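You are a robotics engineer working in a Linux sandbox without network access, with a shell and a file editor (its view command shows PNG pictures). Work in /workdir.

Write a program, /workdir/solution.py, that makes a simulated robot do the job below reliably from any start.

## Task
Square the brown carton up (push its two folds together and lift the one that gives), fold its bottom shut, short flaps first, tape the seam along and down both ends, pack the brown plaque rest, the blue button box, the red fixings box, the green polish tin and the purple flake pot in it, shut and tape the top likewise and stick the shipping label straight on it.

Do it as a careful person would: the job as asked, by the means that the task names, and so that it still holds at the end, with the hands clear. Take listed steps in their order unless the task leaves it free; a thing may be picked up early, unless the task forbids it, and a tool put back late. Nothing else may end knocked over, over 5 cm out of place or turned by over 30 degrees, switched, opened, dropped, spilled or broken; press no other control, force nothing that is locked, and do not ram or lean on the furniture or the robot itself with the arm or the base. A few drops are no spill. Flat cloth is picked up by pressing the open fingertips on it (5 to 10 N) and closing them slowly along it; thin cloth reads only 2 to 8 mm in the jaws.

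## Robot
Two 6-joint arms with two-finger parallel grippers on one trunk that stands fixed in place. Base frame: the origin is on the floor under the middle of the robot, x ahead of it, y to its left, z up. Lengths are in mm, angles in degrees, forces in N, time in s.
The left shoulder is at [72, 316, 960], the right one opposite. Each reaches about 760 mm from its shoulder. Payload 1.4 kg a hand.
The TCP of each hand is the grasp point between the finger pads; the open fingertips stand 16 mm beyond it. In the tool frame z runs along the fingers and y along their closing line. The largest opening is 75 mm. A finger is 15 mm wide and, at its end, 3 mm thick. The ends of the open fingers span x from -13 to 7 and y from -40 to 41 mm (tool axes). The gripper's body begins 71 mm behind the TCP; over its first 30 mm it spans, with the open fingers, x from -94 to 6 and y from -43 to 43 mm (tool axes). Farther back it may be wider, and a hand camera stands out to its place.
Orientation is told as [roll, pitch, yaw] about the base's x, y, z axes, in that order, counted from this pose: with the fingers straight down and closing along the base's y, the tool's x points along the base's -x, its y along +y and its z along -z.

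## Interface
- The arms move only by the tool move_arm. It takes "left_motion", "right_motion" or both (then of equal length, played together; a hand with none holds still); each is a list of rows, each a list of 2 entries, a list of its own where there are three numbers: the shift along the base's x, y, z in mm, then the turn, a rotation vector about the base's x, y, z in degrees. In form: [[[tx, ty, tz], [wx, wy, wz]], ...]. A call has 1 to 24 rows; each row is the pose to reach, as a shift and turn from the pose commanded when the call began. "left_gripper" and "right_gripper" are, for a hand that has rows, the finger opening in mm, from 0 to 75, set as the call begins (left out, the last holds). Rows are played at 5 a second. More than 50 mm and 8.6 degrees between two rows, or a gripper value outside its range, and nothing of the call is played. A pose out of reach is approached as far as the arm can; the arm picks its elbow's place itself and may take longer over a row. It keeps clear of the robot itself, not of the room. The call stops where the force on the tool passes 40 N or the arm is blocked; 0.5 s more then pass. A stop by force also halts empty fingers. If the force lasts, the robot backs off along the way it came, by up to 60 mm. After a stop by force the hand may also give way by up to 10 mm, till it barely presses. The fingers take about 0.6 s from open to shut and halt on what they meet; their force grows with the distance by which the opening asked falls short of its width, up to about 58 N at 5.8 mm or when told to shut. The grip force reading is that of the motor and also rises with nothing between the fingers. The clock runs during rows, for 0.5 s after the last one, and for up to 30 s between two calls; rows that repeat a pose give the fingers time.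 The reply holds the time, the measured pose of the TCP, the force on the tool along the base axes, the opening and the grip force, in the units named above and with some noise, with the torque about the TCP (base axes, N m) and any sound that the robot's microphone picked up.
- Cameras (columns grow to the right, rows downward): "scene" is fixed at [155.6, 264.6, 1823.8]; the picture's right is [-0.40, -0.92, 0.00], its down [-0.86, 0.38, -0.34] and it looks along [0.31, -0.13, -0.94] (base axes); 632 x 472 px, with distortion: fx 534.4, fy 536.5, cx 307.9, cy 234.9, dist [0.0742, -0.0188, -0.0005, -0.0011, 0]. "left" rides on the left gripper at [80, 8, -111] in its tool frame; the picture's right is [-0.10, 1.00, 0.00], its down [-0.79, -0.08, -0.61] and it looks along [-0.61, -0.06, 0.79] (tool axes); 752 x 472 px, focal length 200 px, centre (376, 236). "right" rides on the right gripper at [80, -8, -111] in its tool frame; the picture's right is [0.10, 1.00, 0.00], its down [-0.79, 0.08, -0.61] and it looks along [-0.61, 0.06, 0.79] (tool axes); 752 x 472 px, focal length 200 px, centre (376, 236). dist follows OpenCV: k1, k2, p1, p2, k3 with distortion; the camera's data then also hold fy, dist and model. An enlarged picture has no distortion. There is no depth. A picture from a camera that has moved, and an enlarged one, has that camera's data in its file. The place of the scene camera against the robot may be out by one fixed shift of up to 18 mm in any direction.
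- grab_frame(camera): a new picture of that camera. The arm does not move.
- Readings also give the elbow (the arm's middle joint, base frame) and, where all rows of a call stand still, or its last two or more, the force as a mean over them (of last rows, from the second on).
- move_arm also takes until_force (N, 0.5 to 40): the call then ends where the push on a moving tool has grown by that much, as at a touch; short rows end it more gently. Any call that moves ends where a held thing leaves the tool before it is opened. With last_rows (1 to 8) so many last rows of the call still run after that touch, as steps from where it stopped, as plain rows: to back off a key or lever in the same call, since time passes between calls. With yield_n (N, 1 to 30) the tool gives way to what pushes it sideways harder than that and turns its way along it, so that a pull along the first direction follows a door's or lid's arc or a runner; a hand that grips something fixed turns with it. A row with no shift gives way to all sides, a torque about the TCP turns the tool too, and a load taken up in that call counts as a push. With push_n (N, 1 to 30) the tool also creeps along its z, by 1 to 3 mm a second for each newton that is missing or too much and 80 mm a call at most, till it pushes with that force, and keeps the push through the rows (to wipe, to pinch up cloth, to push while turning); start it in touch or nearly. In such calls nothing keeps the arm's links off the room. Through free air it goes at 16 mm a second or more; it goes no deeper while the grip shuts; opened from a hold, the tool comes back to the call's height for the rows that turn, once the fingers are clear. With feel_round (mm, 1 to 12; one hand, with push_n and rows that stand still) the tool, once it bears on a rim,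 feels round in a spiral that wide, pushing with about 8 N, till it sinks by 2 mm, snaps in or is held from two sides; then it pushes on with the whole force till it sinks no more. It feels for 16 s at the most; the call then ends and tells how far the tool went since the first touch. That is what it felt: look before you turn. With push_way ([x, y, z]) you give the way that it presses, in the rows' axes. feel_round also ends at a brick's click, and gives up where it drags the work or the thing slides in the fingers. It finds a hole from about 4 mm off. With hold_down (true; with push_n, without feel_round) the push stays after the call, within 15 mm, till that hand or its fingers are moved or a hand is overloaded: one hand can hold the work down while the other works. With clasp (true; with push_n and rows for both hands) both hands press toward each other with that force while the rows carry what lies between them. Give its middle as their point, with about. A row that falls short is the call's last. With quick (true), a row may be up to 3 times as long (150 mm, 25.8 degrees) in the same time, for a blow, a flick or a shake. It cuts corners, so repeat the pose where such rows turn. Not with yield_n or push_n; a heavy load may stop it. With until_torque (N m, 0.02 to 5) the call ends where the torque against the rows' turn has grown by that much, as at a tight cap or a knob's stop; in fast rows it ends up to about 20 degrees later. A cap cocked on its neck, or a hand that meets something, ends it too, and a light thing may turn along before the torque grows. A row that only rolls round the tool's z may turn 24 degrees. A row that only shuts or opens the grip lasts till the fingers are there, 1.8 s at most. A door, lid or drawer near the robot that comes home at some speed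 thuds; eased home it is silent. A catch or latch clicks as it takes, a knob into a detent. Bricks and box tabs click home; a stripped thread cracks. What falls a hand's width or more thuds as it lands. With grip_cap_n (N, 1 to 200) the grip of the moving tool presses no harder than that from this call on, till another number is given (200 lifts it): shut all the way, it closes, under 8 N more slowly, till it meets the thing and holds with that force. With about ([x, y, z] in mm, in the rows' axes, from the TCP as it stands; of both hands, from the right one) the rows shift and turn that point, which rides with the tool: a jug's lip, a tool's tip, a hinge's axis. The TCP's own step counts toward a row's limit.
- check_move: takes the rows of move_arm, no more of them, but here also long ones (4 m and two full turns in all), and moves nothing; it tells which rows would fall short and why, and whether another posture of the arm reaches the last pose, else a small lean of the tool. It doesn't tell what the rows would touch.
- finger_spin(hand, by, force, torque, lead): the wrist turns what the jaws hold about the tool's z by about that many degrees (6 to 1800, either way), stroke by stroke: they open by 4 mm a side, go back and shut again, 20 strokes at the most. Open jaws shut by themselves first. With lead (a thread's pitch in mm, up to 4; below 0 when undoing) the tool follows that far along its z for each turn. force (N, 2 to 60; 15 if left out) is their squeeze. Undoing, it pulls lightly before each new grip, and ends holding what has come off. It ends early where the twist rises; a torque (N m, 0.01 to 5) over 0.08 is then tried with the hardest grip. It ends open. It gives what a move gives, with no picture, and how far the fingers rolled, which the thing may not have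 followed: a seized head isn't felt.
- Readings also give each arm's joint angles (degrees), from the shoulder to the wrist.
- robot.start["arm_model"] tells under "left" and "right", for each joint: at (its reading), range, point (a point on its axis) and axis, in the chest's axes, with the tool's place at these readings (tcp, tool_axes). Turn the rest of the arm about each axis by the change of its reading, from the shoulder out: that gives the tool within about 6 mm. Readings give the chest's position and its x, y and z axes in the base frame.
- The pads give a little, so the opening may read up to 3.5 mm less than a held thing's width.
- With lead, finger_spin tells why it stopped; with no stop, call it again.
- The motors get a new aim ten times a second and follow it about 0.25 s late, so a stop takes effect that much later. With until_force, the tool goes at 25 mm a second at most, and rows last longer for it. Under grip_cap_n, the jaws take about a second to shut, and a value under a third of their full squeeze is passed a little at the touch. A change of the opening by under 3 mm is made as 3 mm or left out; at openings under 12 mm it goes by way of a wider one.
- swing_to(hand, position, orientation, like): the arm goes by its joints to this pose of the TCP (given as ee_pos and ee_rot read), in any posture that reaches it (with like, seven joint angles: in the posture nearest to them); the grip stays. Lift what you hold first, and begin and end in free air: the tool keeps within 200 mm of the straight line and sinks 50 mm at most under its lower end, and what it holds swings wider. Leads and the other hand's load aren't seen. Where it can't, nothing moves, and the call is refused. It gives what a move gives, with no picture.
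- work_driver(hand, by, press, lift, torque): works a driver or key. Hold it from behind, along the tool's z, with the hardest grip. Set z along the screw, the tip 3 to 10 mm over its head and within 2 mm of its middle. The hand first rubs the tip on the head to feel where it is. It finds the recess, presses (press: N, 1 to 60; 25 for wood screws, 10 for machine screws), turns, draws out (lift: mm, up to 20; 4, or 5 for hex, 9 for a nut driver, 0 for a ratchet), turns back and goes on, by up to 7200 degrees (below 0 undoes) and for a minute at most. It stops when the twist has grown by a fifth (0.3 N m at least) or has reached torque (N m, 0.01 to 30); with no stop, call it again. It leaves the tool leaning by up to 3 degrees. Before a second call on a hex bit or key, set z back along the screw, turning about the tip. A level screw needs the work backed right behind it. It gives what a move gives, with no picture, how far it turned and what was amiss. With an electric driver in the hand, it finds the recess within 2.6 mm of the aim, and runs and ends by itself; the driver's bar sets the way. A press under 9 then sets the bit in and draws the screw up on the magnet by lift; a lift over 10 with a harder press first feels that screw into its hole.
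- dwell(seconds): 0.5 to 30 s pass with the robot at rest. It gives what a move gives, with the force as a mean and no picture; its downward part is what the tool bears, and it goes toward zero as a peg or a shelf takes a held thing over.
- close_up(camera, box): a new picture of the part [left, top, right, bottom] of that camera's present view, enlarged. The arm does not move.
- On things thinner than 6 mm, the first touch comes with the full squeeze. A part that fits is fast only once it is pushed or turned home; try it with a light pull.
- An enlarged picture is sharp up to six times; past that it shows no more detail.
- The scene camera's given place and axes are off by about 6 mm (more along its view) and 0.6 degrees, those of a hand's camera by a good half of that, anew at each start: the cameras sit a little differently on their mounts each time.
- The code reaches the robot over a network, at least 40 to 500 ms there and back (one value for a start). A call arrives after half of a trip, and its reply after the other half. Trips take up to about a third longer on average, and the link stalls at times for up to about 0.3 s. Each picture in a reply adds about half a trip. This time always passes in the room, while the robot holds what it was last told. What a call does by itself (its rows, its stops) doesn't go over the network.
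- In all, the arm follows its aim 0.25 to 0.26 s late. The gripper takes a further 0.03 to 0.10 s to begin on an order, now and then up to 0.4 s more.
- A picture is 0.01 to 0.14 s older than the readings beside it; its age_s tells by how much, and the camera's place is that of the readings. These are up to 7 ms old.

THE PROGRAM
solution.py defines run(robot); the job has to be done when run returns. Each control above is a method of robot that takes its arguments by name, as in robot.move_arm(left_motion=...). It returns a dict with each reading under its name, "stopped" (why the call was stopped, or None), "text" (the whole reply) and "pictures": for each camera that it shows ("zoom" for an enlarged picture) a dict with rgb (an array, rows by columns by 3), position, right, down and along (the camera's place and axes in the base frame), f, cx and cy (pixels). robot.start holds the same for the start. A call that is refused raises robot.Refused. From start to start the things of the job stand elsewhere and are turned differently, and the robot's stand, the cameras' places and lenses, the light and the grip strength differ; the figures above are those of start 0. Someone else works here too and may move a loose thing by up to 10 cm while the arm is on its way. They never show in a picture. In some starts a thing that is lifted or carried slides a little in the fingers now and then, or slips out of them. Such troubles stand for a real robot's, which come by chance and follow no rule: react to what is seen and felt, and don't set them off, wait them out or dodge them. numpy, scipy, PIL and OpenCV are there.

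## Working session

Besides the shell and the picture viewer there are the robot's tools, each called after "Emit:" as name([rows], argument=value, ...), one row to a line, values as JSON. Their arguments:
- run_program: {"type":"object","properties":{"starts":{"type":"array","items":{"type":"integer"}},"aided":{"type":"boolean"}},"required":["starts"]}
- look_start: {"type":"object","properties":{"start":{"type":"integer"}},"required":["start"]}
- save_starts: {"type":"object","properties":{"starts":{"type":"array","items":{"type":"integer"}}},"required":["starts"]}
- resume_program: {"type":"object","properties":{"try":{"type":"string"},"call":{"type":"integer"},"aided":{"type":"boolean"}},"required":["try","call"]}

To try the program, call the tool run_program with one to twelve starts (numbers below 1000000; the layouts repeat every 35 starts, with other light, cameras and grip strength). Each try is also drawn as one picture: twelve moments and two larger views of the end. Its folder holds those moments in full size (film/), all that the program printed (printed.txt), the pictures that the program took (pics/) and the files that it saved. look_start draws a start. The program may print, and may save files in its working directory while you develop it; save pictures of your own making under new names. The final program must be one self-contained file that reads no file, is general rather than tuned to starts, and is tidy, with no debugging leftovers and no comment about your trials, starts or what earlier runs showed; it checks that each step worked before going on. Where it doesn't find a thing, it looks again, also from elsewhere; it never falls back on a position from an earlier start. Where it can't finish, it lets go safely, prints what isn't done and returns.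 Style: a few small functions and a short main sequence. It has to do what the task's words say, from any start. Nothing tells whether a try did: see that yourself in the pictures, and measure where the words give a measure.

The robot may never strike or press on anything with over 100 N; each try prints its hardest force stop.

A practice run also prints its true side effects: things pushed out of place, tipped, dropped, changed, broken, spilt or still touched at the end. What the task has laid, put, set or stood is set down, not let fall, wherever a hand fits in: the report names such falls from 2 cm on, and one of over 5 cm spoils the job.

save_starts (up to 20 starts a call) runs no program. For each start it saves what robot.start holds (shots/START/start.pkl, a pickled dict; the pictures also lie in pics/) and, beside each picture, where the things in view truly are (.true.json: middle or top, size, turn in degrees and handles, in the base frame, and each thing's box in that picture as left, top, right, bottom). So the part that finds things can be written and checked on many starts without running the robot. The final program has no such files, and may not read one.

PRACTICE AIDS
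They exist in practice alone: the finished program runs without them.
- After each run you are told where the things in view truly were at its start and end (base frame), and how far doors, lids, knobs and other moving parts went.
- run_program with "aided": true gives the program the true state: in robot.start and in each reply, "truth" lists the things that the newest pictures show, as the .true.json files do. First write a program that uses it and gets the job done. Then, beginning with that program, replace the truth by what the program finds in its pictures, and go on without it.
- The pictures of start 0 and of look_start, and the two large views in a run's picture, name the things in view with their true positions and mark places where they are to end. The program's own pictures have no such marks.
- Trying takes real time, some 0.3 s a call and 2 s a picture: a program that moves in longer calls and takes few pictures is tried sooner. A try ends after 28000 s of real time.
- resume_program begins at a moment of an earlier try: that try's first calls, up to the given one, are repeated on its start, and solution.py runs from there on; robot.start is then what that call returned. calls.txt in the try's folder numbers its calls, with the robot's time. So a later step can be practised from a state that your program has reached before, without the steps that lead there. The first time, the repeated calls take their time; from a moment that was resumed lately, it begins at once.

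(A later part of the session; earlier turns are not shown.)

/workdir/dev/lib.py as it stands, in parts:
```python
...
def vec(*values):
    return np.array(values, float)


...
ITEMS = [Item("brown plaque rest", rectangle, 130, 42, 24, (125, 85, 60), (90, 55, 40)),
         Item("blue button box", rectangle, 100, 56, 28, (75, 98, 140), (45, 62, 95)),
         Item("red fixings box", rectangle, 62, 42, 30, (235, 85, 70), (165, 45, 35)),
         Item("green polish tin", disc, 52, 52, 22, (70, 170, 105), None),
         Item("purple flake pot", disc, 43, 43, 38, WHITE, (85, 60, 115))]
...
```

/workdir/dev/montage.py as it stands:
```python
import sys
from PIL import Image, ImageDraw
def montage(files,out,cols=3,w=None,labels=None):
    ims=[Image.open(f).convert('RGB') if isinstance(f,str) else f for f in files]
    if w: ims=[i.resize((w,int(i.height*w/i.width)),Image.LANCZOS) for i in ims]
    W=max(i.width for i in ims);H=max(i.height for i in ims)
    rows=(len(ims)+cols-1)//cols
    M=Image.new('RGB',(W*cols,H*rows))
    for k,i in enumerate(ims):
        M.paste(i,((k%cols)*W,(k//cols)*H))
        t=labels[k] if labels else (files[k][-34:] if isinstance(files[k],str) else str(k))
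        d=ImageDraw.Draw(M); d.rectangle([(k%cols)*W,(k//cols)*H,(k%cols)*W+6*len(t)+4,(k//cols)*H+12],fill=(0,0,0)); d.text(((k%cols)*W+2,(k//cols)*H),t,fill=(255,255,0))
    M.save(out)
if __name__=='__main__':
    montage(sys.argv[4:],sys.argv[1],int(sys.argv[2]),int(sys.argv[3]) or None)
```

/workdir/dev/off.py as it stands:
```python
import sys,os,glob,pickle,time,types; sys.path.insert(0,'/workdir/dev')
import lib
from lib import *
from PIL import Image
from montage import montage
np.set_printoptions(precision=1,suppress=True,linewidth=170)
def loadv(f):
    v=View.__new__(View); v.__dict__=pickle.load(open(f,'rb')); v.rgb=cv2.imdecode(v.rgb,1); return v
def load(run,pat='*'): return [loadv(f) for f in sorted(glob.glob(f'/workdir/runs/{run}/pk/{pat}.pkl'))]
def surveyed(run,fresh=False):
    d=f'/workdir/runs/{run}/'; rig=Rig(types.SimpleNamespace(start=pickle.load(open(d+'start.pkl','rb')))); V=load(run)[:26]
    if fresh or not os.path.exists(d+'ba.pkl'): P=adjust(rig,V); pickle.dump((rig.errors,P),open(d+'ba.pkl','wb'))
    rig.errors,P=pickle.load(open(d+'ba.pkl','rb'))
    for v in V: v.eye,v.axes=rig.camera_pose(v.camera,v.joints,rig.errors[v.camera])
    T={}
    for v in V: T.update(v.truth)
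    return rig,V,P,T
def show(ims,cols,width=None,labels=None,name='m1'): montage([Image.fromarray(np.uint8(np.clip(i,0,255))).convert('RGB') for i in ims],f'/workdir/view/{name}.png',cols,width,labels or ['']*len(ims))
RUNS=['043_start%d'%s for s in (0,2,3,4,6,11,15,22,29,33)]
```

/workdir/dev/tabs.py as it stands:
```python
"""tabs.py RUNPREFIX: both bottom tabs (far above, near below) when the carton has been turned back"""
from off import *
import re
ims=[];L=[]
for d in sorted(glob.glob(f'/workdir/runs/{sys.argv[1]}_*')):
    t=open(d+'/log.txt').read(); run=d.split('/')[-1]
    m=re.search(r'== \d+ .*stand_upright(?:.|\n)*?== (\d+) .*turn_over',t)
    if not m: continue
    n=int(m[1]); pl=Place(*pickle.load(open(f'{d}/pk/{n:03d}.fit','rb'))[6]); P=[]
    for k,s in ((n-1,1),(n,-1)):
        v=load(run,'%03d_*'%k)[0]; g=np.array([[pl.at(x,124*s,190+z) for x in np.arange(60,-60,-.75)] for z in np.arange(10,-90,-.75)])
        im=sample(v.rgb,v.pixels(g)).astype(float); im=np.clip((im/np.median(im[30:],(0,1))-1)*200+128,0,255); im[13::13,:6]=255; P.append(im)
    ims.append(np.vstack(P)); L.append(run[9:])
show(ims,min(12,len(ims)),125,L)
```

View /workdir/view/m1.png

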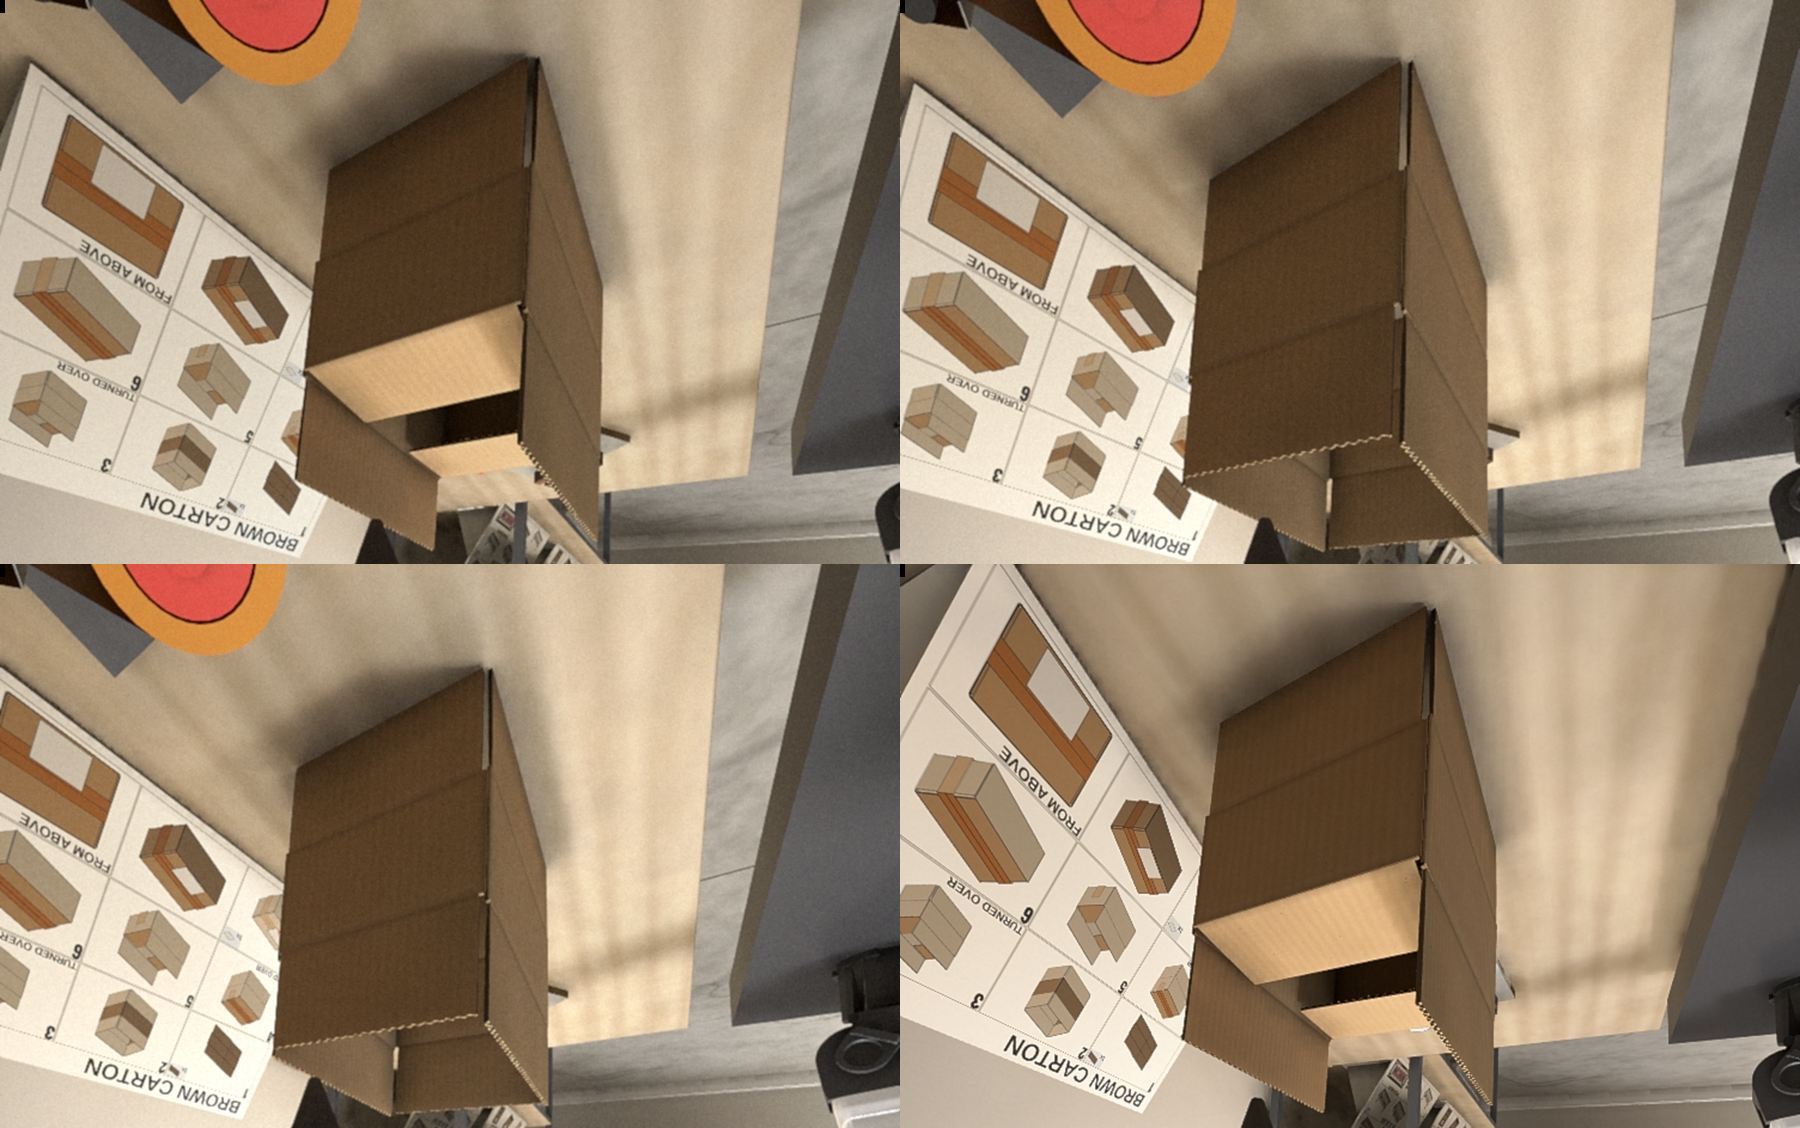

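```bash
cd /workdir/dev; cat > /tmp/h.py <<'E'
import glob,re,sys
rows=[]
for f in sorted(glob.glob('/workdir/runs/072*/log.txt')):
    L=open(f).read().split('\n')
    for i,l in enumerate(L):
        if 'tape gun' in l and l.startswith('SEE'): lev=l.split()[5]
        if 'run_tape:1097' in l:
            h='heard' in L[i-1]; p=L[i-1-h]; nx=L[i+1]
            rows.append((lev,L[i-1].split('heard: ')[1][:-2] if h else '-',nx.split('heard: ')[1][:-2] if 'heard' in nx else '-',f.split('/')[-2][9:],re.sub(' +',' ',p.split(' r ')[1].split('F')[0]),re.sub(' +',' ',l.split(' r ')[1][:-4])))
import collections
print(collections.Counter((r[0],r[1],r[2]) for r in rows))
for r in sorted(rows):
    if r[0]=='0' and r[1]!='rip' : print(*r)
E
python /tmp/h.py; python tabs.py 072
```

```text
Counter({('0', 'rip', 'rip, rip'): 25, ('-15', '-', 'rip, rip'): 24, ('-15', '-', '-'): 4, ('-15', 'rip', 'rip, rip'): 4, ('0', 'rip', 'rip, rip, rip'): 2, ('-15', 'rip', 'rip'): 1, ('0', '-', 'rip, rip'): 1, ('0', 'rip, snap, rip', 'rip, rip'): 1})
0 - rip, rip 17 [596 -27 48] e[ 0 -3 9]  [576 -33 85] e[ -4 -6 -12] F[12 0 -5]
0 rip, snap, rip rip, rip 4 [591 -19 46] e[-2 -1 7]  [573 -26 86] e[ -3 -5 -11] F[12 1 -5]
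```

View /workdir/view/m1.png

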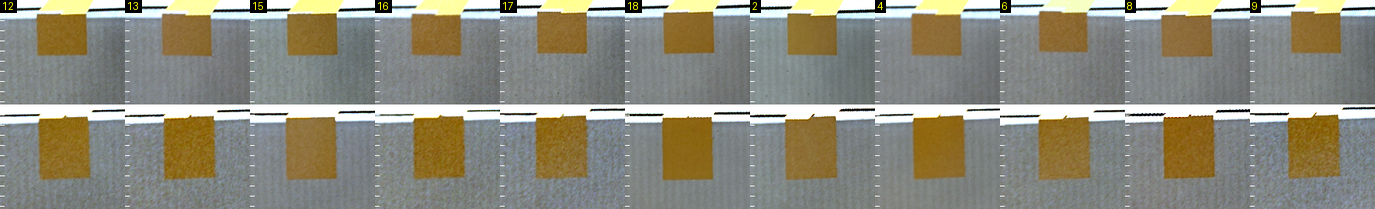

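```bash
cd /workdir/dev; cat > moved.py <<'E'
"""moved.py RUNPREFIX: things whose true place jumps between pictures while still outside the carton"""
from off import *
for d in sorted(glob.glob('/workdir/runs/%s*'%sys.argv[1])):
    last={}; out=[]
    for f in sorted(glob.glob(d+'/pk/*.pkl')):
        v=pickle.load(open(f,'rb'))
        for k,x in v['truth'].items():
            if 'flap' in k or 'wall' in k or 'inside' in k or 'centre' not in x or (k=='carton' and v['n']>41): continue
            c=vec(*x['centre'])
            if k in last and np.linalg.norm(c-last[k][0])>14 and (c[1]>190 or k not in [i.name for i in ITEMS]): out.append('%s %d-%d %s'%(k[:10],last[k][1],v['n'],(c-last[k][0]).astype(int).tolist()))
            last[k]=c,v['n']
    print(d.split('/')[-1],' | '.join(out))
E
python moved.py 072; python moved.py 070
```

```text
072_start12 red tape g 120-122 [-1, -1, 202] | red tape g 122-141 [1, 1, -202] | purple fla 238-245 [-64, 46, 0] | blue butto 262-267 [-91, -29, 0] | red tape g 317-319 [-2, -2, 199] | red tape g 319-338 [1, 0, -199] | red tape g 354-356 [-3, 0, 201] | red tape g 356-375 [1, 0, -201] | red tape g 391-393 [-2, -1, 202]
072_start13 red tape g 128-130 [4, -1, 215] | red tape g 130-149 [-12, 1, -215] | red tape g 165-167 [-2, -1, 203] | red tape g 167-186 [8, 2, -203]
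072_start15 red tape g 127-129 [-1, 0, 201] | red tape g 129-148 [1, 0, -201] | brown plaq 258-263 [-64, 2, 0] | red tape g 401-403 [0, -1, 198] | red tape g 403-422 [0, -1, -198] | red tape g 438-440 [-1, 0, 199] | red tape g 440-459 [5, 0, -199] | red tape g 475-477 [-1, 1, 200] | red tape g 477-496 [-3, -1, -200]
072_start16 red tape g 141-143 [1, -1, 201] | red tape g 143-162 [1, 0, -201] | red tape g 329-331 [6, 0, 213] | red tape g 331-350 [-14, 0, -213] | red tape g 388-390 [5, 0, 214] | red tape g 390-409 [-8, -4, -214] | red tape g 443-445 [-1, -1, 201] | red tape g 445-464 [14, -1, -201] | red tape g 480-482 [6, 0, 213] | red tape g 482-501 [-18, -1, -213] | red tape g 517-519 [7, 0, 212] | red tape g 519-538 [-7, -2, -212] | red tape g 554-556 [6, 1, 214] | red tape g 556-575 [4, 0, -214]
072_start17 red tape g 128-130 [2, 0, 214] | red tape g 130-149 [-13, 0, -214] | red tape g 165-167 [2, -1, 200] | red tape g 167-186 [10, 0, -200] | blue butto 296-301 [-94, -14, 0] | red tape g 359-361 [4, 0, 216] | red tape g 361-380 [-13, 2, -216] | red tape g 419-421 [3, 0, 211] | red tape g 421-440 [-5, -3, -211] | red tape g 456-458 [0, -1, 198] | red tape g 458-477 [10, 0, -198] | red tape g 493-495 [1, 0, 212] | red tape g 495-514 [-12, -2, -212] | red tape g 530-532 [2, 0, 213] | red tape g 532-551 [-1, -1, -213] | red tape g 567-569 [1, -2, 202] | red tape g 569-588 [11, 1, -202]
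072_start18 red tape g 127-129 [-1, 0, 200] | red tape g 129-148 [0, -1, -200] | red tape g 315-317 [2, 0, 213] | red tape g 317-336 [-13, -2, -213] | red tape g 359-361 [5, 0, 213] | red tape g 361-380 [9, 0, -213] | red tape g 403-405 [-3, 0, 198] | red tape g 405-424 [-1, 0, -198] | red tape g 440-442 [1, 0, 172] | red tape g 442-452 [5, 0, -172] | red tape g 452-454 [-2, 0, 200] | red tape g 454-473 [-7, -1, -200] | red tape g 496-498 [2, 0, 213] | red tape g 498-517 [-4, -3, -213] | red tape g 533-535 [-3, 0, 199] | red tape g 535-554 [8, 0, -199]
072_start2 red tape g 156-158 [-1, -1, 201] | red tape g 158-177 [5, -5, -201] | red tape g 337-339 [4, -1, 214] | red tape g 339-358 [-18, 5, -214]
072_start20 red tape g 128-130 [-4, 2, 201]
072_start4 red tape g 134-136 [1, 2, 214] | red tape g 136-155 [-10, -1, -214] | brown plaq 272-277 [-110, -17, 0] | brown plaq 277-282 [-69, -9, 0] | red tape g 332-334 [-3, 0, 198] | red tape g 334-353 [10, 2, -198] | red tape g 369-371 [-3, 0, 200] | red tape g 371-390 [5, -1, -200] | red tape g 406-408 [4, -1, 212] | red tape g 408-427 [-13, -2, -212] | shipping l 432-438 [-27, -3, 102] | shipping l 438-444 [-25, -7, -6] | label feed 438-444 [18, -4, 32] | shipping l 446-459 [38, 302, -89] | label feed 446-459 [-92, 130, -5]
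072_start6 red tape g 120-122 [-1, -2, 220] | red tape g 122-154 [-13, 2, -220] | red tape g 157-159 [1, 0, 218] | red tape g 159-198 [-1, 0, -218] | red tape g 201-203 [2, 0, 220] | red tape g 203-235 [-2, -2, -220] | red tape g 238-240 [0, 0, 220] | red tape g 240-275 [-3, 0, -220] | red tape g 440-442 [-2, 0, 213] | red tape g 442-461 [1, 0, -213] | red tape g 484-486 [-1, -3, 219] | red tape g 486-505 [2, 0, -219] | red tape g 521-523 [0, -1, 219] | red tape g 523-542 [0, 0, -219] | red tape g 558-560 [2, -2, 216] | red tape g 560-579 [-5, 1, -216] | red tape g 595-597 [-3, 1, 218] | red tape g 597-616 [0, -1, -218] | red tape g 632-634 [-2, -2, 213] | red tape g 634-653 [2, 2, -213]
072_start8 red tape g 141-143 [-5, 0, 204] | red tape g 143-162 [-1, -2, -204] | red fixing 264-271 [-32, 91, 0] | red tape g 338-340 [0, 0, 202] | red tape g 340-359 [8, 0, -202] | red tape g 375-377 [-1, 0, 215] | red tape g 377-396 [-13, -3, -215] | red tape g 412-414 [0, 0, 215] | red tape g 414-433 [3, -2, -215] | red tape g 456-458 [-3, 0, 217] | red tape g 458-477 [4, -2, -217] | red tape g 493-495 [-1, -1, 220] | red tape g 495-514 [-5, -1, -220] | red tape g 537-539 [-2, 0, 206] | red tape g 539-558 [12, 0, -206]
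072_start9 red tape g 121-123 [-1, 0, 199] | red tape g 123-142 [-2, 0, -199] | purple fla 222-229 [-55, 28, 0] | red fixing 246-251 [-96, -17, 0] | blue butto 266-271 [-124, -1, 0] | blue butto 271-276 [-77, -1, 0] | red tape g 326-328 [-2, -1, 200] | red tape g 328-347 [4, 0, -200] | red tape g 363-365 [3, 0, 214] | red tape g 365-384 [-10, -1, -214] | red tape g 400-402 [-1, 0, 199] | red tape g 402-421 [6, 0, -199] | red tape g 437-439 [3, 0, 213] | red tape g 439-458 [-10, -3, -213] | red tape g 474-476 [-2, -1, 199] | red tape g 476-495 [9, 0, -199] | red tape g 511-513 [1, 0, 200] | red tape g 513-532 [0, 2, -200]
070_start0 red tape g 105-143 [1, -1, 201] | red tape g 143-145 [13, 21, 119] | red tape g 145-147 [47, 198, 14] | red tape g 147-149 [28, 3, -92] | red tape g 149-151 [-23, -2, 33] | red tape g 151-153 [-121, -17, 18] | red tape g 155-157 [-221, -30, -16] | red tape g 157-159 [0, 0, -25] | red tape g 159-161 [8, 1, -26] | red tape g 161-163 [43, 8, 14] | red tape g 163-165 [-34, -6, 72] | red tape g 165-167 [271, -157, 10] | red tape g 167-169 [-11, -20, -117] | red tape g 169-171 [0, 0, -176] | red tape g 171-173 [1, 0, -22] | red tape g 347-364 [-1, 0, 200] | red tape g 364-366 [25, 25, 40] | red tape g 366-368 [39, 201, 14] | red tape g 368-370 [26, 4, -94] | red tape g 370-372 [-22, -4, 28] | red tape g 372-374 [-122, -24, 22] | red tape g 376-378 [-215, -42, -16] | red tape g 378-380 [-1, 1, -23] | red tape g 380-382 [11, 0, -30] | red tape g 382-384 [40, 12, 16] | red tape g 384-386 [-33, -9, 71] | red tape g 386-388 [276, -140, 12] | red tape g 388-390 [-21, -26, -41] | red tape g 390-392 [-2, 0, -169] | red tape g 392-394 [1, 0, -23] | shipping l 410-416 [-29, -5, 108] | shipping l 417-430 [17, 317, -93]
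070_start1 red tape g 120-136 [-2, 0, 200] | red tape g 136-138 [33, 154, 121] | red tape g 138-140 [44, 200, 8] | red tape g 140-142 [28, 2, -89] | red tape g 142-144 [-21, -1, 35] | red tape g 144-146 [-120, -17, 18] | red tape g 148-150 [-220, -30, -25] | red tape g 150-152 [0, 0, -17] | red tape g 152-154 [9, -1, -28] | red tape g 154-156 [43, 10, 18] | red tape g 156-158 [-34, -8, 70] | red tape g 158-160 [271, -152, 14] | red tape g 160-162 [-32, -157, -121] | red tape g 162-164 [3, -1, -175] | red tape g 164-166 [0, 0, -23] | blue butto 227-234 [71, -6, 0] | red tape g 350-367 [-1, 1, 200] | red tape g 367-369 [46, 162, 42] | red tape g 369-371 [32, 203, 11] | red tape g 371-373 [26, 5, -95] | red tape g 373-375 [-21, -5, 31] | red tape g 375-377 [-120, -25, 21] | red tape g 379-381 [-215, -44, -17] | red tape g 381-383 [2, 1, -26] | red tape g 383-385 [12, -1, -27] | red tape g 385-387 [38, 14, 18] | red tape g 387-389 [-35, -11, 70] | red tape g 389-391 [278, -136, 12] | red tape g 391-393 [-43, -164, -43] | red tape g 393-395 [1, -2, -167] | red tape g 395-397 [0, 0, -24] | red tape g 404-420 [-1, 0, 199] | red tape g 420-422 [48, 164, 42] | red tape g 422-424 [34, 205, 12] | red tape g 424-426 [23, 3, -94] | red tape g 426-428 [-18, -4, 30] | red tape g 428-430 [-122, -24, 22] | red tape g 432-434 [-213, -43, -26] | red tape g 434-436 [2, 1, -17] | red tape g 436-438 [11, 0, -27] | red tape g 438-440 [36, 13, 18] | red tape g 440-442 [-33, -10, 71] | red tape g 442-444 [280, -139, 13] | red tape g 444-446 [-46, -165, -44] | red tape g 446-448 [0, 0, -168] | red tape g 448-450 [1, -1, -24] | red tape g 457-473 [0, 0, 200] | red tape g 473-475 [47, 162, 41] | red tape g 475-477 [37, 203, 11] | red tape g 477-479 [23, 4, -96] | red tape g 479-481 [-20, -4, 32] |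 red tape g 481-483 [-122, -23, 22] | red tape g 485-487 [-214, -41, -18] | red tape g 487-489 [2, 0, -26] | red tape g 489-491 [11, 0, -24] | red tape g 491-493 [37, 12, 16] | red tape g 493-495 [-33, -10, 69] | red tape g 495-497 [277, -140, 14] | red tape g 497-499 [-45, -164, -42] | red tape g 499-501 [2, -1, -170] | red tape g 501-503 [0, 0, -23] | shipping l 519-525 [-28, -4, 103] | shipping l 526-540 [47, 455, -89]
070_start10 red tape g 61-130 [-3, -2, 200] | red tape g 130-132 [40, 10, 122] | red tape g 132-134 [38, 198, 17] | red tape g 134-136 [32, 3, -99] | red tape g 136-138 [-23, -3, 33] | red tape g 138-140 [-121, -17, 22] | red tape g 142-144 [-221, -33, -19] | red tape g 144-146 [1, 1, -16] | red tape g 146-148 [7, 0, -27] | red tape g 148-150 [44, 9, 7] | red tape g 150-152 [-34, -7, 76] | red tape g 152-154 [275, -150, 10] | red tape g 154-156 [-34, -9, -121] | red tape g 156-158 [-5, -1, -175] | red tape g 158-160 [3, 0, -23] | red tape g 362-379 [4, 1, 201] | red tape g 379-381 [33, 7, 38] | red tape g 381-383 [50, 200, 16] | red tape g 383-385 [29, 2, -103] | red tape g 385-387 [-24, -2, 38] | red tape g 387-389 [-124, -15, 21] | red tape g 391-393 [-216, -25, -15] | red tape g 393-395 [3, 0, -26] | red tape g 395-397 [11, -1, -24] | red tape g 397-399 [37, 8, 11] | red tape g 399-401 [-37, -7, 74] | red tape g 401-403 [272, -161, 8] | red tape g 403-405 [-36, -9, -38] | red tape g 405-407 [-2, 2, -173] | red tape g 407-409 [1, 0, -23]
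070_start11 red tape g 33-143 [-19, -42, 0]
070_start13 red tape g 131-148 [2, 0, 200] | red tape g 148-150 [73, 110, 121] | red tape g 150-152 [45, 198, 15] | red tape g 152-154 [27, 4, -101] | red tape g 154-156 [-22, -3, 39] | red tape g 156-158 [-120, -19, 19] | red tape g 160-162 [-220, -31, -26] | red tape g 162-164 [0, 1, -16] | red tape g 164-166 [7, 0, -28] | red tape g 166-168 [42, 7, 16] | red tape g 168-170 [-31, -4, 72] | red tape g 170-172 [270, -152, 10] | red tape g 172-174 [-71, -112, -119] | red tape g 174-176 [-4, 0, -175] | red tape g 176-178 [4, 0, -22] | blue butto 310-315 [-80, -1, 0] | red tape g 351-368 [2, -1, 200] | red tape g 368-370 [79, 109, 41] | red tape g 370-372 [43, 202, 18] | red tape g 372-374 [28, 3, -97] | red tape g 374-376 [-24, -4, 29] | red tape g 376-378 [-123, -23, 18] | red tape g 380-382 [-218, -34, -25] | red tape g 382-384 [2, 0, -18] | red tape g 384-386 [12, -2, -26] | red tape g 386-388 [38, 13, 17] | red tape g 388-390 [-33, -9, 71] | red tape g 390-392 [274, -146, 12] | red tape g 392-394 [-80, -109, -40] | red tape g 394-396 [-4, 2, -173] | red tape g 396-398 [4, 0, -23] | red tape g 405-421 [-1, 0, 200] | red tape g 421-423 [84, 108, 40] | red tape g 423-425 [40, 200, 15] | red tape g 425-427 [30, 4, -94] | red tape g 427-429 [-24, -4, 29] | red tape g 429-431 [-123, -21, 20] | red tape g 433-435 [-217, -39, -18] | red tape g 435-437 [1, 1, -25] | red tape g 437-439 [11, -1, -28] | red tape g 439-441 [40, 12, 19] | red tape g 441-443 [-31, -8, 66] | red tape g 443-445 [276, -142, 15] | red tape g 445-447 [-81, -110, -38] | red tape g 447-449 [-4, 1, -174] | red tape g 449-451 [4, -1, -23] | red tape g 458-474 [4, 0, 201] | red tape g 474-476 [79, 103, 37] | red tape g 476-478 [41, 199, 16] | red tape g 478-480 [28,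 3, -95] | red tape g 480-482 [-25, -3, 34] | red tape g 482-484 [-122, -20, 17] | red tape g 486-488 [-217, -39, -27] | red tape g 488-490 [1, 0, -17] | red tape g 490-492 [12, 0, -28] | red tape g 492-494 [39, 11, 20] | red tape g 494-496 [-35, -8, 68] | red tape g 496-498 [273, -145, 13] | red tape g 498-500 [-77, -102, -39] | red tape g 500-502 [-1, 0, -172] | red tape g 502-504 [2, -1, -23]
070_start14 red tape g 166-182 [-4, 1, 197] | red tape g 182-184 [145, 162, 132] | red tape g 184-186 [41, 204, -8] | red tape g 186-188 [21, 1, -78] | red tape g 188-190 [-18, -3, 33] | red tape g 190-192 [-116, -21, 17] | red tape g 194-196 [-222, -37, -27] | red tape g 196-198 [1, 0, -15] | red tape g 198-200 [9, 0, -27] | red tape g 200-202 [44, 10, 15] | red tape g 202-204 [-35, -6, 71] | red tape g 204-206 [275, -144, 16] | red tape g 206-208 [-144, -166, -126] | red tape g 208-210 [2, -1, -176] | red tape g 210-212 [1, -1, -22]
070_start19 red tape g 121-137 [-4, 1, 199] | red tape g 137-139 [142, 160, 130] | red tape g 139-141 [29, 204, 10] | red tape g 141-143 [27, 3, -93] | red tape g 143-145 [-23, -4, 38] | red tape g 145-147 [-112, -27, 9] | red tape g 149-151 [-220, -47, -14] | red tape g 151-153 [1, 0, -22] | red tape g 153-155 [8, 1, -26] | red tape g 155-157 [46, 11, 9] | red tape g 157-159 [-37, -8, 75] | red tape g 159-161 [283, -133, 14] | red tape g 161-163 [-141, -162, -130] | red tape g 163-165 [2, 0, -175] | red tape g 165-167 [1, -1, -22]
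070_start2 red tape g 113-129 [-6, -1, 147] | red tape g 129-131 [180, 198, 178] | red tape g 131-133 [20, 201, 18] | red tape g 133-135 [32, 3, -95] | red tape g 135-137 [-37, -3, 24] | red tape g 137-139 [-64, -27, 26] | red tape g 139-141 [-11, 14, 11] | red tape g 141-143 [2, 17, 8] | red tape g 145-147 [-1, 12, 13] | red tape g 147-149 [-2, -57, 106] | red tape g 149-153 [-154, -266, -436]
070_start3 red tape g 106-123 [-2, 0, 198] | red tape g 123-125 [186, 136, 129] | red tape g 125-127 [38, 202, 9] | red tape g 127-129 [26, 2, -93] | red tape g 129-131 [-20, -2, 31] | red tape g 131-133 [-115, -22, 20] | red tape g 135-137 [-217, -38, -31] | red tape g 137-139 [1, 1, -15] | red tape g 139-141 [6, -1, -30] | red tape g 141-143 [39, 11, 23] | red tape g 143-145 [-29, -11, 65] | red tape g 145-147 [278, -143, 14] | red tape g 147-149 [-182, -136, -118] | red tape g 149-151 [-2, -1, -176] | red tape g 151-153 [2, -1, -24] | green poli 246-256 [3, -32, 0] | red tape g 334-351 [-8, -3, 142] | red tape g 351-353 [193, 198, 97] | red tape g 353-355 [16, 204, 16] | red tape g 355-357 [27, 4, -92] | red tape g 357-359 [-37, -6, 18] | red tape g 359-361 [-80, -31, 33] | red tape g 361-363 [-12, 14, -10] | red tape g 363-365 [-59, -49, -110] | red tape g 365-371 [64, -222, -109] | red tape g 423-426 [-1, 11, 199] | red tape g 426-428 [85, 40, 51] | red tape g 428-430 [25, 202, 14] | red tape g 430-432 [25, 4, -93] | red tape g 432-434 [-22, -4, 36] | red tape g 434-436 [-111, -30, 15] | red tape g 438-440 [-220, -45, -18] | red tape g 440-442 [2, 0, -25] | red tape g 442-444 [9, 0, -27] | red tape g 444-446 [40, 13, 19] | red tape g 446-448 [-33, -9, 68] | red tape g 448-450 [289, -134, 11] | red tape g 450-452 [-87, -36, -50] | red tape g 452-454 [5, -2, -171] | red tape g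 454-456 [-1, 0, -25] | red tape g 470-492 [-2, 14, 200] | red tape g 492-494 [85, 24, 53] | red tape g 494-496 [32, 201, 14] | red tape g 496-498 [25, 4, -95] | red tape g 498-500 [-22, -5, 27] | red tape g 500-502 [-117, -25, 24] | red tape g 504-506 [-219, -41, -17] | red tape g 506-508 [3, 2, -28] | red tape g 508-510 [11, -2, -27] | red tape g 510-512 [38, 12, 22] | red tape g 512-514 [-36, -9, 67] | red tape g 514-516 [287, -142, 13] | red tape g 516-518 [-86, -22, -52] | red tape g 518-520 [2, 1, -170] | red tape g 520-522 [-1, 0, -25] | red tape g 529-551 [-3, 14, 200] | red tape g 551-553 [93, 13, 52] | red tape g 553-555 [31, 203, 14] | red tape g 555-557 [26, 2, -95] | red tape g 557-559 [-23, -5, 27] | red tape g 559-561 [-115, -26, 25] | red tape g 563-565 [-219, -38, -27] | red tape g 565-567 [2, 0, -17] | red tape g 567-569 [11, -1, -26] | red tape g 569-571 [37, 12, 20] | red tape g 571-573 [-35, -10, 68] | red tape g 573-575 [285, -141, 11] | red tape g 575-577 [-92, -10, -49] | red tape g 577-579 [0, 0, -171] | red tape g 579-581 [2, 1, -24]
070_start33 red tape g 139-156 [0, 0, 200] | red tape g 156-158 [131, 8, 122] | red tape g 158-160 [42, 198, 15] | red tape g 160-162 [28, 4, -97] | red tape g 162-164 [-21, -3, 36] | red tape g 164-166 [-120, -21, 16] | red tape g 168-170 [-219, -38, -28] | red tape g 170-172 [0, 1, -16] | red tape g 172-174 [7, 0, -29] | red tape g 174-176 [42, 10, 19] | red tape g 176-178 [-32, -8, 70] | red tape g 178-180 [273, -146, 12] | red tape g 180-182 [-129, -8, -119] | red tape g 182-184 [0, 0, -175] | red tape g 184-186 [1, 1, -23] | red fixing 286-293 [50, 46, 0] | brown plaq 329-334 [-52, -43, 0] | red tape g 384-401 [-1, 0, 200] | red tape g 401-403 [142, 12, 40] | red tape g 403-405 [35, 201, 15] | red tape g 405-407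 [29, 5, -94] | red tape g 407-409 [-23, -6, 28] | red tape g 409-411 [-123, -25, 21] | red tape g 413-415 [-215, -46, -17] | red tape g 415-417 [0, 0, -25] | red tape g 417-419 [12, 0, -29] | red tape g 419-421 [40, 13, 19] | red tape g 421-423 [-35, -10, 70] | red tape g 423-425 [279, -133, 12] | red tape g 425-427 [-139, -11, -39] | red tape g 427-429 [-3, 0, -173] | red tape g 429-431 [2, 0, -23] | red tape g 438-454 [-1, 0, 201] | red tape g 454-456 [144, 8, 39] | red tape g 456-458 [37, 200, 15] | red tape g 458-460 [27, 5, -93] | red tape g 460-462 [-23, -4, 27] | red tape g 462-464 [-124, -25, 22] | red tape g 466-468 [-215, -45, -27] | red tape g 468-470 [1, 0, -16] | red tape g 470-472 [10, 1, -27] | red tape g 472-474 [42, 12, 18] | red tape g 474-476 [-35, -10, 70] | red tape g 476-478 [279, -133, 10] | red tape g 478-480 [-142, -9, -35] | red tape g 480-482 [-1, 0, -175] | red tape g 482-484 [2, 0, -24] | red tape g 498-514 [-1, 0, 201] | red tape g 514-516 [142, 9, 38] | red tape g 516-518 [39, 201, 15] | red tape g 518-520 [28, 5, -91] | red tape g 520-522 [-23, -5, 26] | red tape g 522-524 [-126, -24, 21] | red tape g 526-528 [-213, -43, -17] | red tape g 528-530 [1, 0, -26] | red tape g 530-532 [11, 0, -28] | red tape g 532-534 [40, 12, 19] | red tape g 534-536 [-34, -9, 71] | red tape g 536-538 [277, -138, 11] | red tape g 538-540 [-143, -9, -38] | red tape g 540-542 [0, 0, -174] | red tape g 542-544 [2, 1, -23] | red tape g 551-567 [0, -1, 200] | red tape g 567-569 [145, 9, 41] | red tape g 569-571 [39, 200, 14] | red tape g 571-573 [28, 5, -94] | red tape g 573-575 [-24, -4, 28] | red tape g 575-577 [-124, -23, 21] | red tape g 579-581 [-214, -43, -18] | red tape g 581-583 [1, 0, -26] | red tape g 583-585 [11, 0, -28] | red tape g 585-587 [40, 13, 20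] | red tape g 587-589 [-34, -10, 69] | red tape g 589-591 [277, -139, 12] | red tape g 591-593 [-144, -6, -36] | red tape g 593-595 [-2, 0, -175] | red tape g 595-597 [2, 0, -23]
070_start5 red tape g 106-122 [2, 0, 198] | red tape g 122-124 [179, 111, 124] | red tape g 124-126 [33, 205, 11] | red tape g 126-128 [32, 2, -88] | red tape g 128-130 [-22, -3, 30] | red tape g 130-132 [-116, -23, 18] | red tape g 134-136 [-219, -36, -23] | red tape g 136-138 [-1, 0, -17] | red tape g 138-140 [7, 0, -28] | red tape g 140-142 [41, 11, 15] | red tape g 142-144 [-31, -8, 71] | red tape g 144-146 [275, -146, 12] | red tape g 146-148 [-178, -111, -121] | red tape g 148-150 [-2, -1, -175] | red tape g 150-152 [0, 1, -25] | red tape g 312-329 [-1, 0, 201] | red tape g 329-331 [181, 111, 39] | red tape g 331-333 [40, 203, 17] | red tape g 333-335 [30, 6, -95] | red tape g 335-337 [-27, -6, 37] | red tape g 337-339 [-121, -23, 11] | red tape g 341-343 [-218, -41, -24] | red tape g 343-345 [3, 0, -17] | red tape g 345-347 [11, -2, -27] | red tape g 347-349 [43, 13, 15] | red tape g 349-351 [-38, -7, 73] | red tape g 351-353 [276, -141, 10] | red tape g 353-355 [-177, -113, -39] | red tape g 355-357 [-1, -2, -175] | red tape g 357-359 [1, 2, -23] | shipping l 375-381 [-33, -2, 105] | shipping l 382-396 [185, 408, -90]
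070_start7 red tape g 127-143 [2, 0, 200] | red tape g 143-145 [73, 38, 124] | red tape g 145-147 [33, 197, 27] | red tape g 147-149 [30, 4, -106] | red tape g 149-151 [-20, -2, 32] | red tape g 151-153 [-116, -21, 16] | red tape g 155-157 [-220, -38, -22] | red tape g 157-159 [0, 1, -16] | red tape g 159-161 [8, -1, -28] | red tape g 161-163 [44, 11, 13] | red tape g 163-165 [-34, -7, 76] | red tape g 165-167 [274, -147, 8] | red tape g 167-169 [-72, -37, -123] | red tape g 169-171 [-3, 1, -174] | red tape g 171-173 [3, 1, -23] | red tape g 354-371 [1, -2, 202] | red tape g 371-373 [78, 33, 37] | red tape g 373-375 [40, 201, 21] | red tape g 375-377 [25, 4, -98] | red tape g 377-379 [-24, -4, 29] | red tape g 379-381 [-119, -22, 20] | red tape g 383-385 [-215, -41, -24] | red tape g 385-387 [0, 0, -16] | red tape g 387-389 [11, 0, -30] | red tape g 389-391 [42, 12, 19] | red tape g 391-393 [-35, -9, 73] | red tape g 393-395 [276, -140, 9] | red tape g 395-397 [-80, -34, -40] | red tape g 397-399 [-4, 0, -172] | red tape g 399-401 [5, 0, -22]
```

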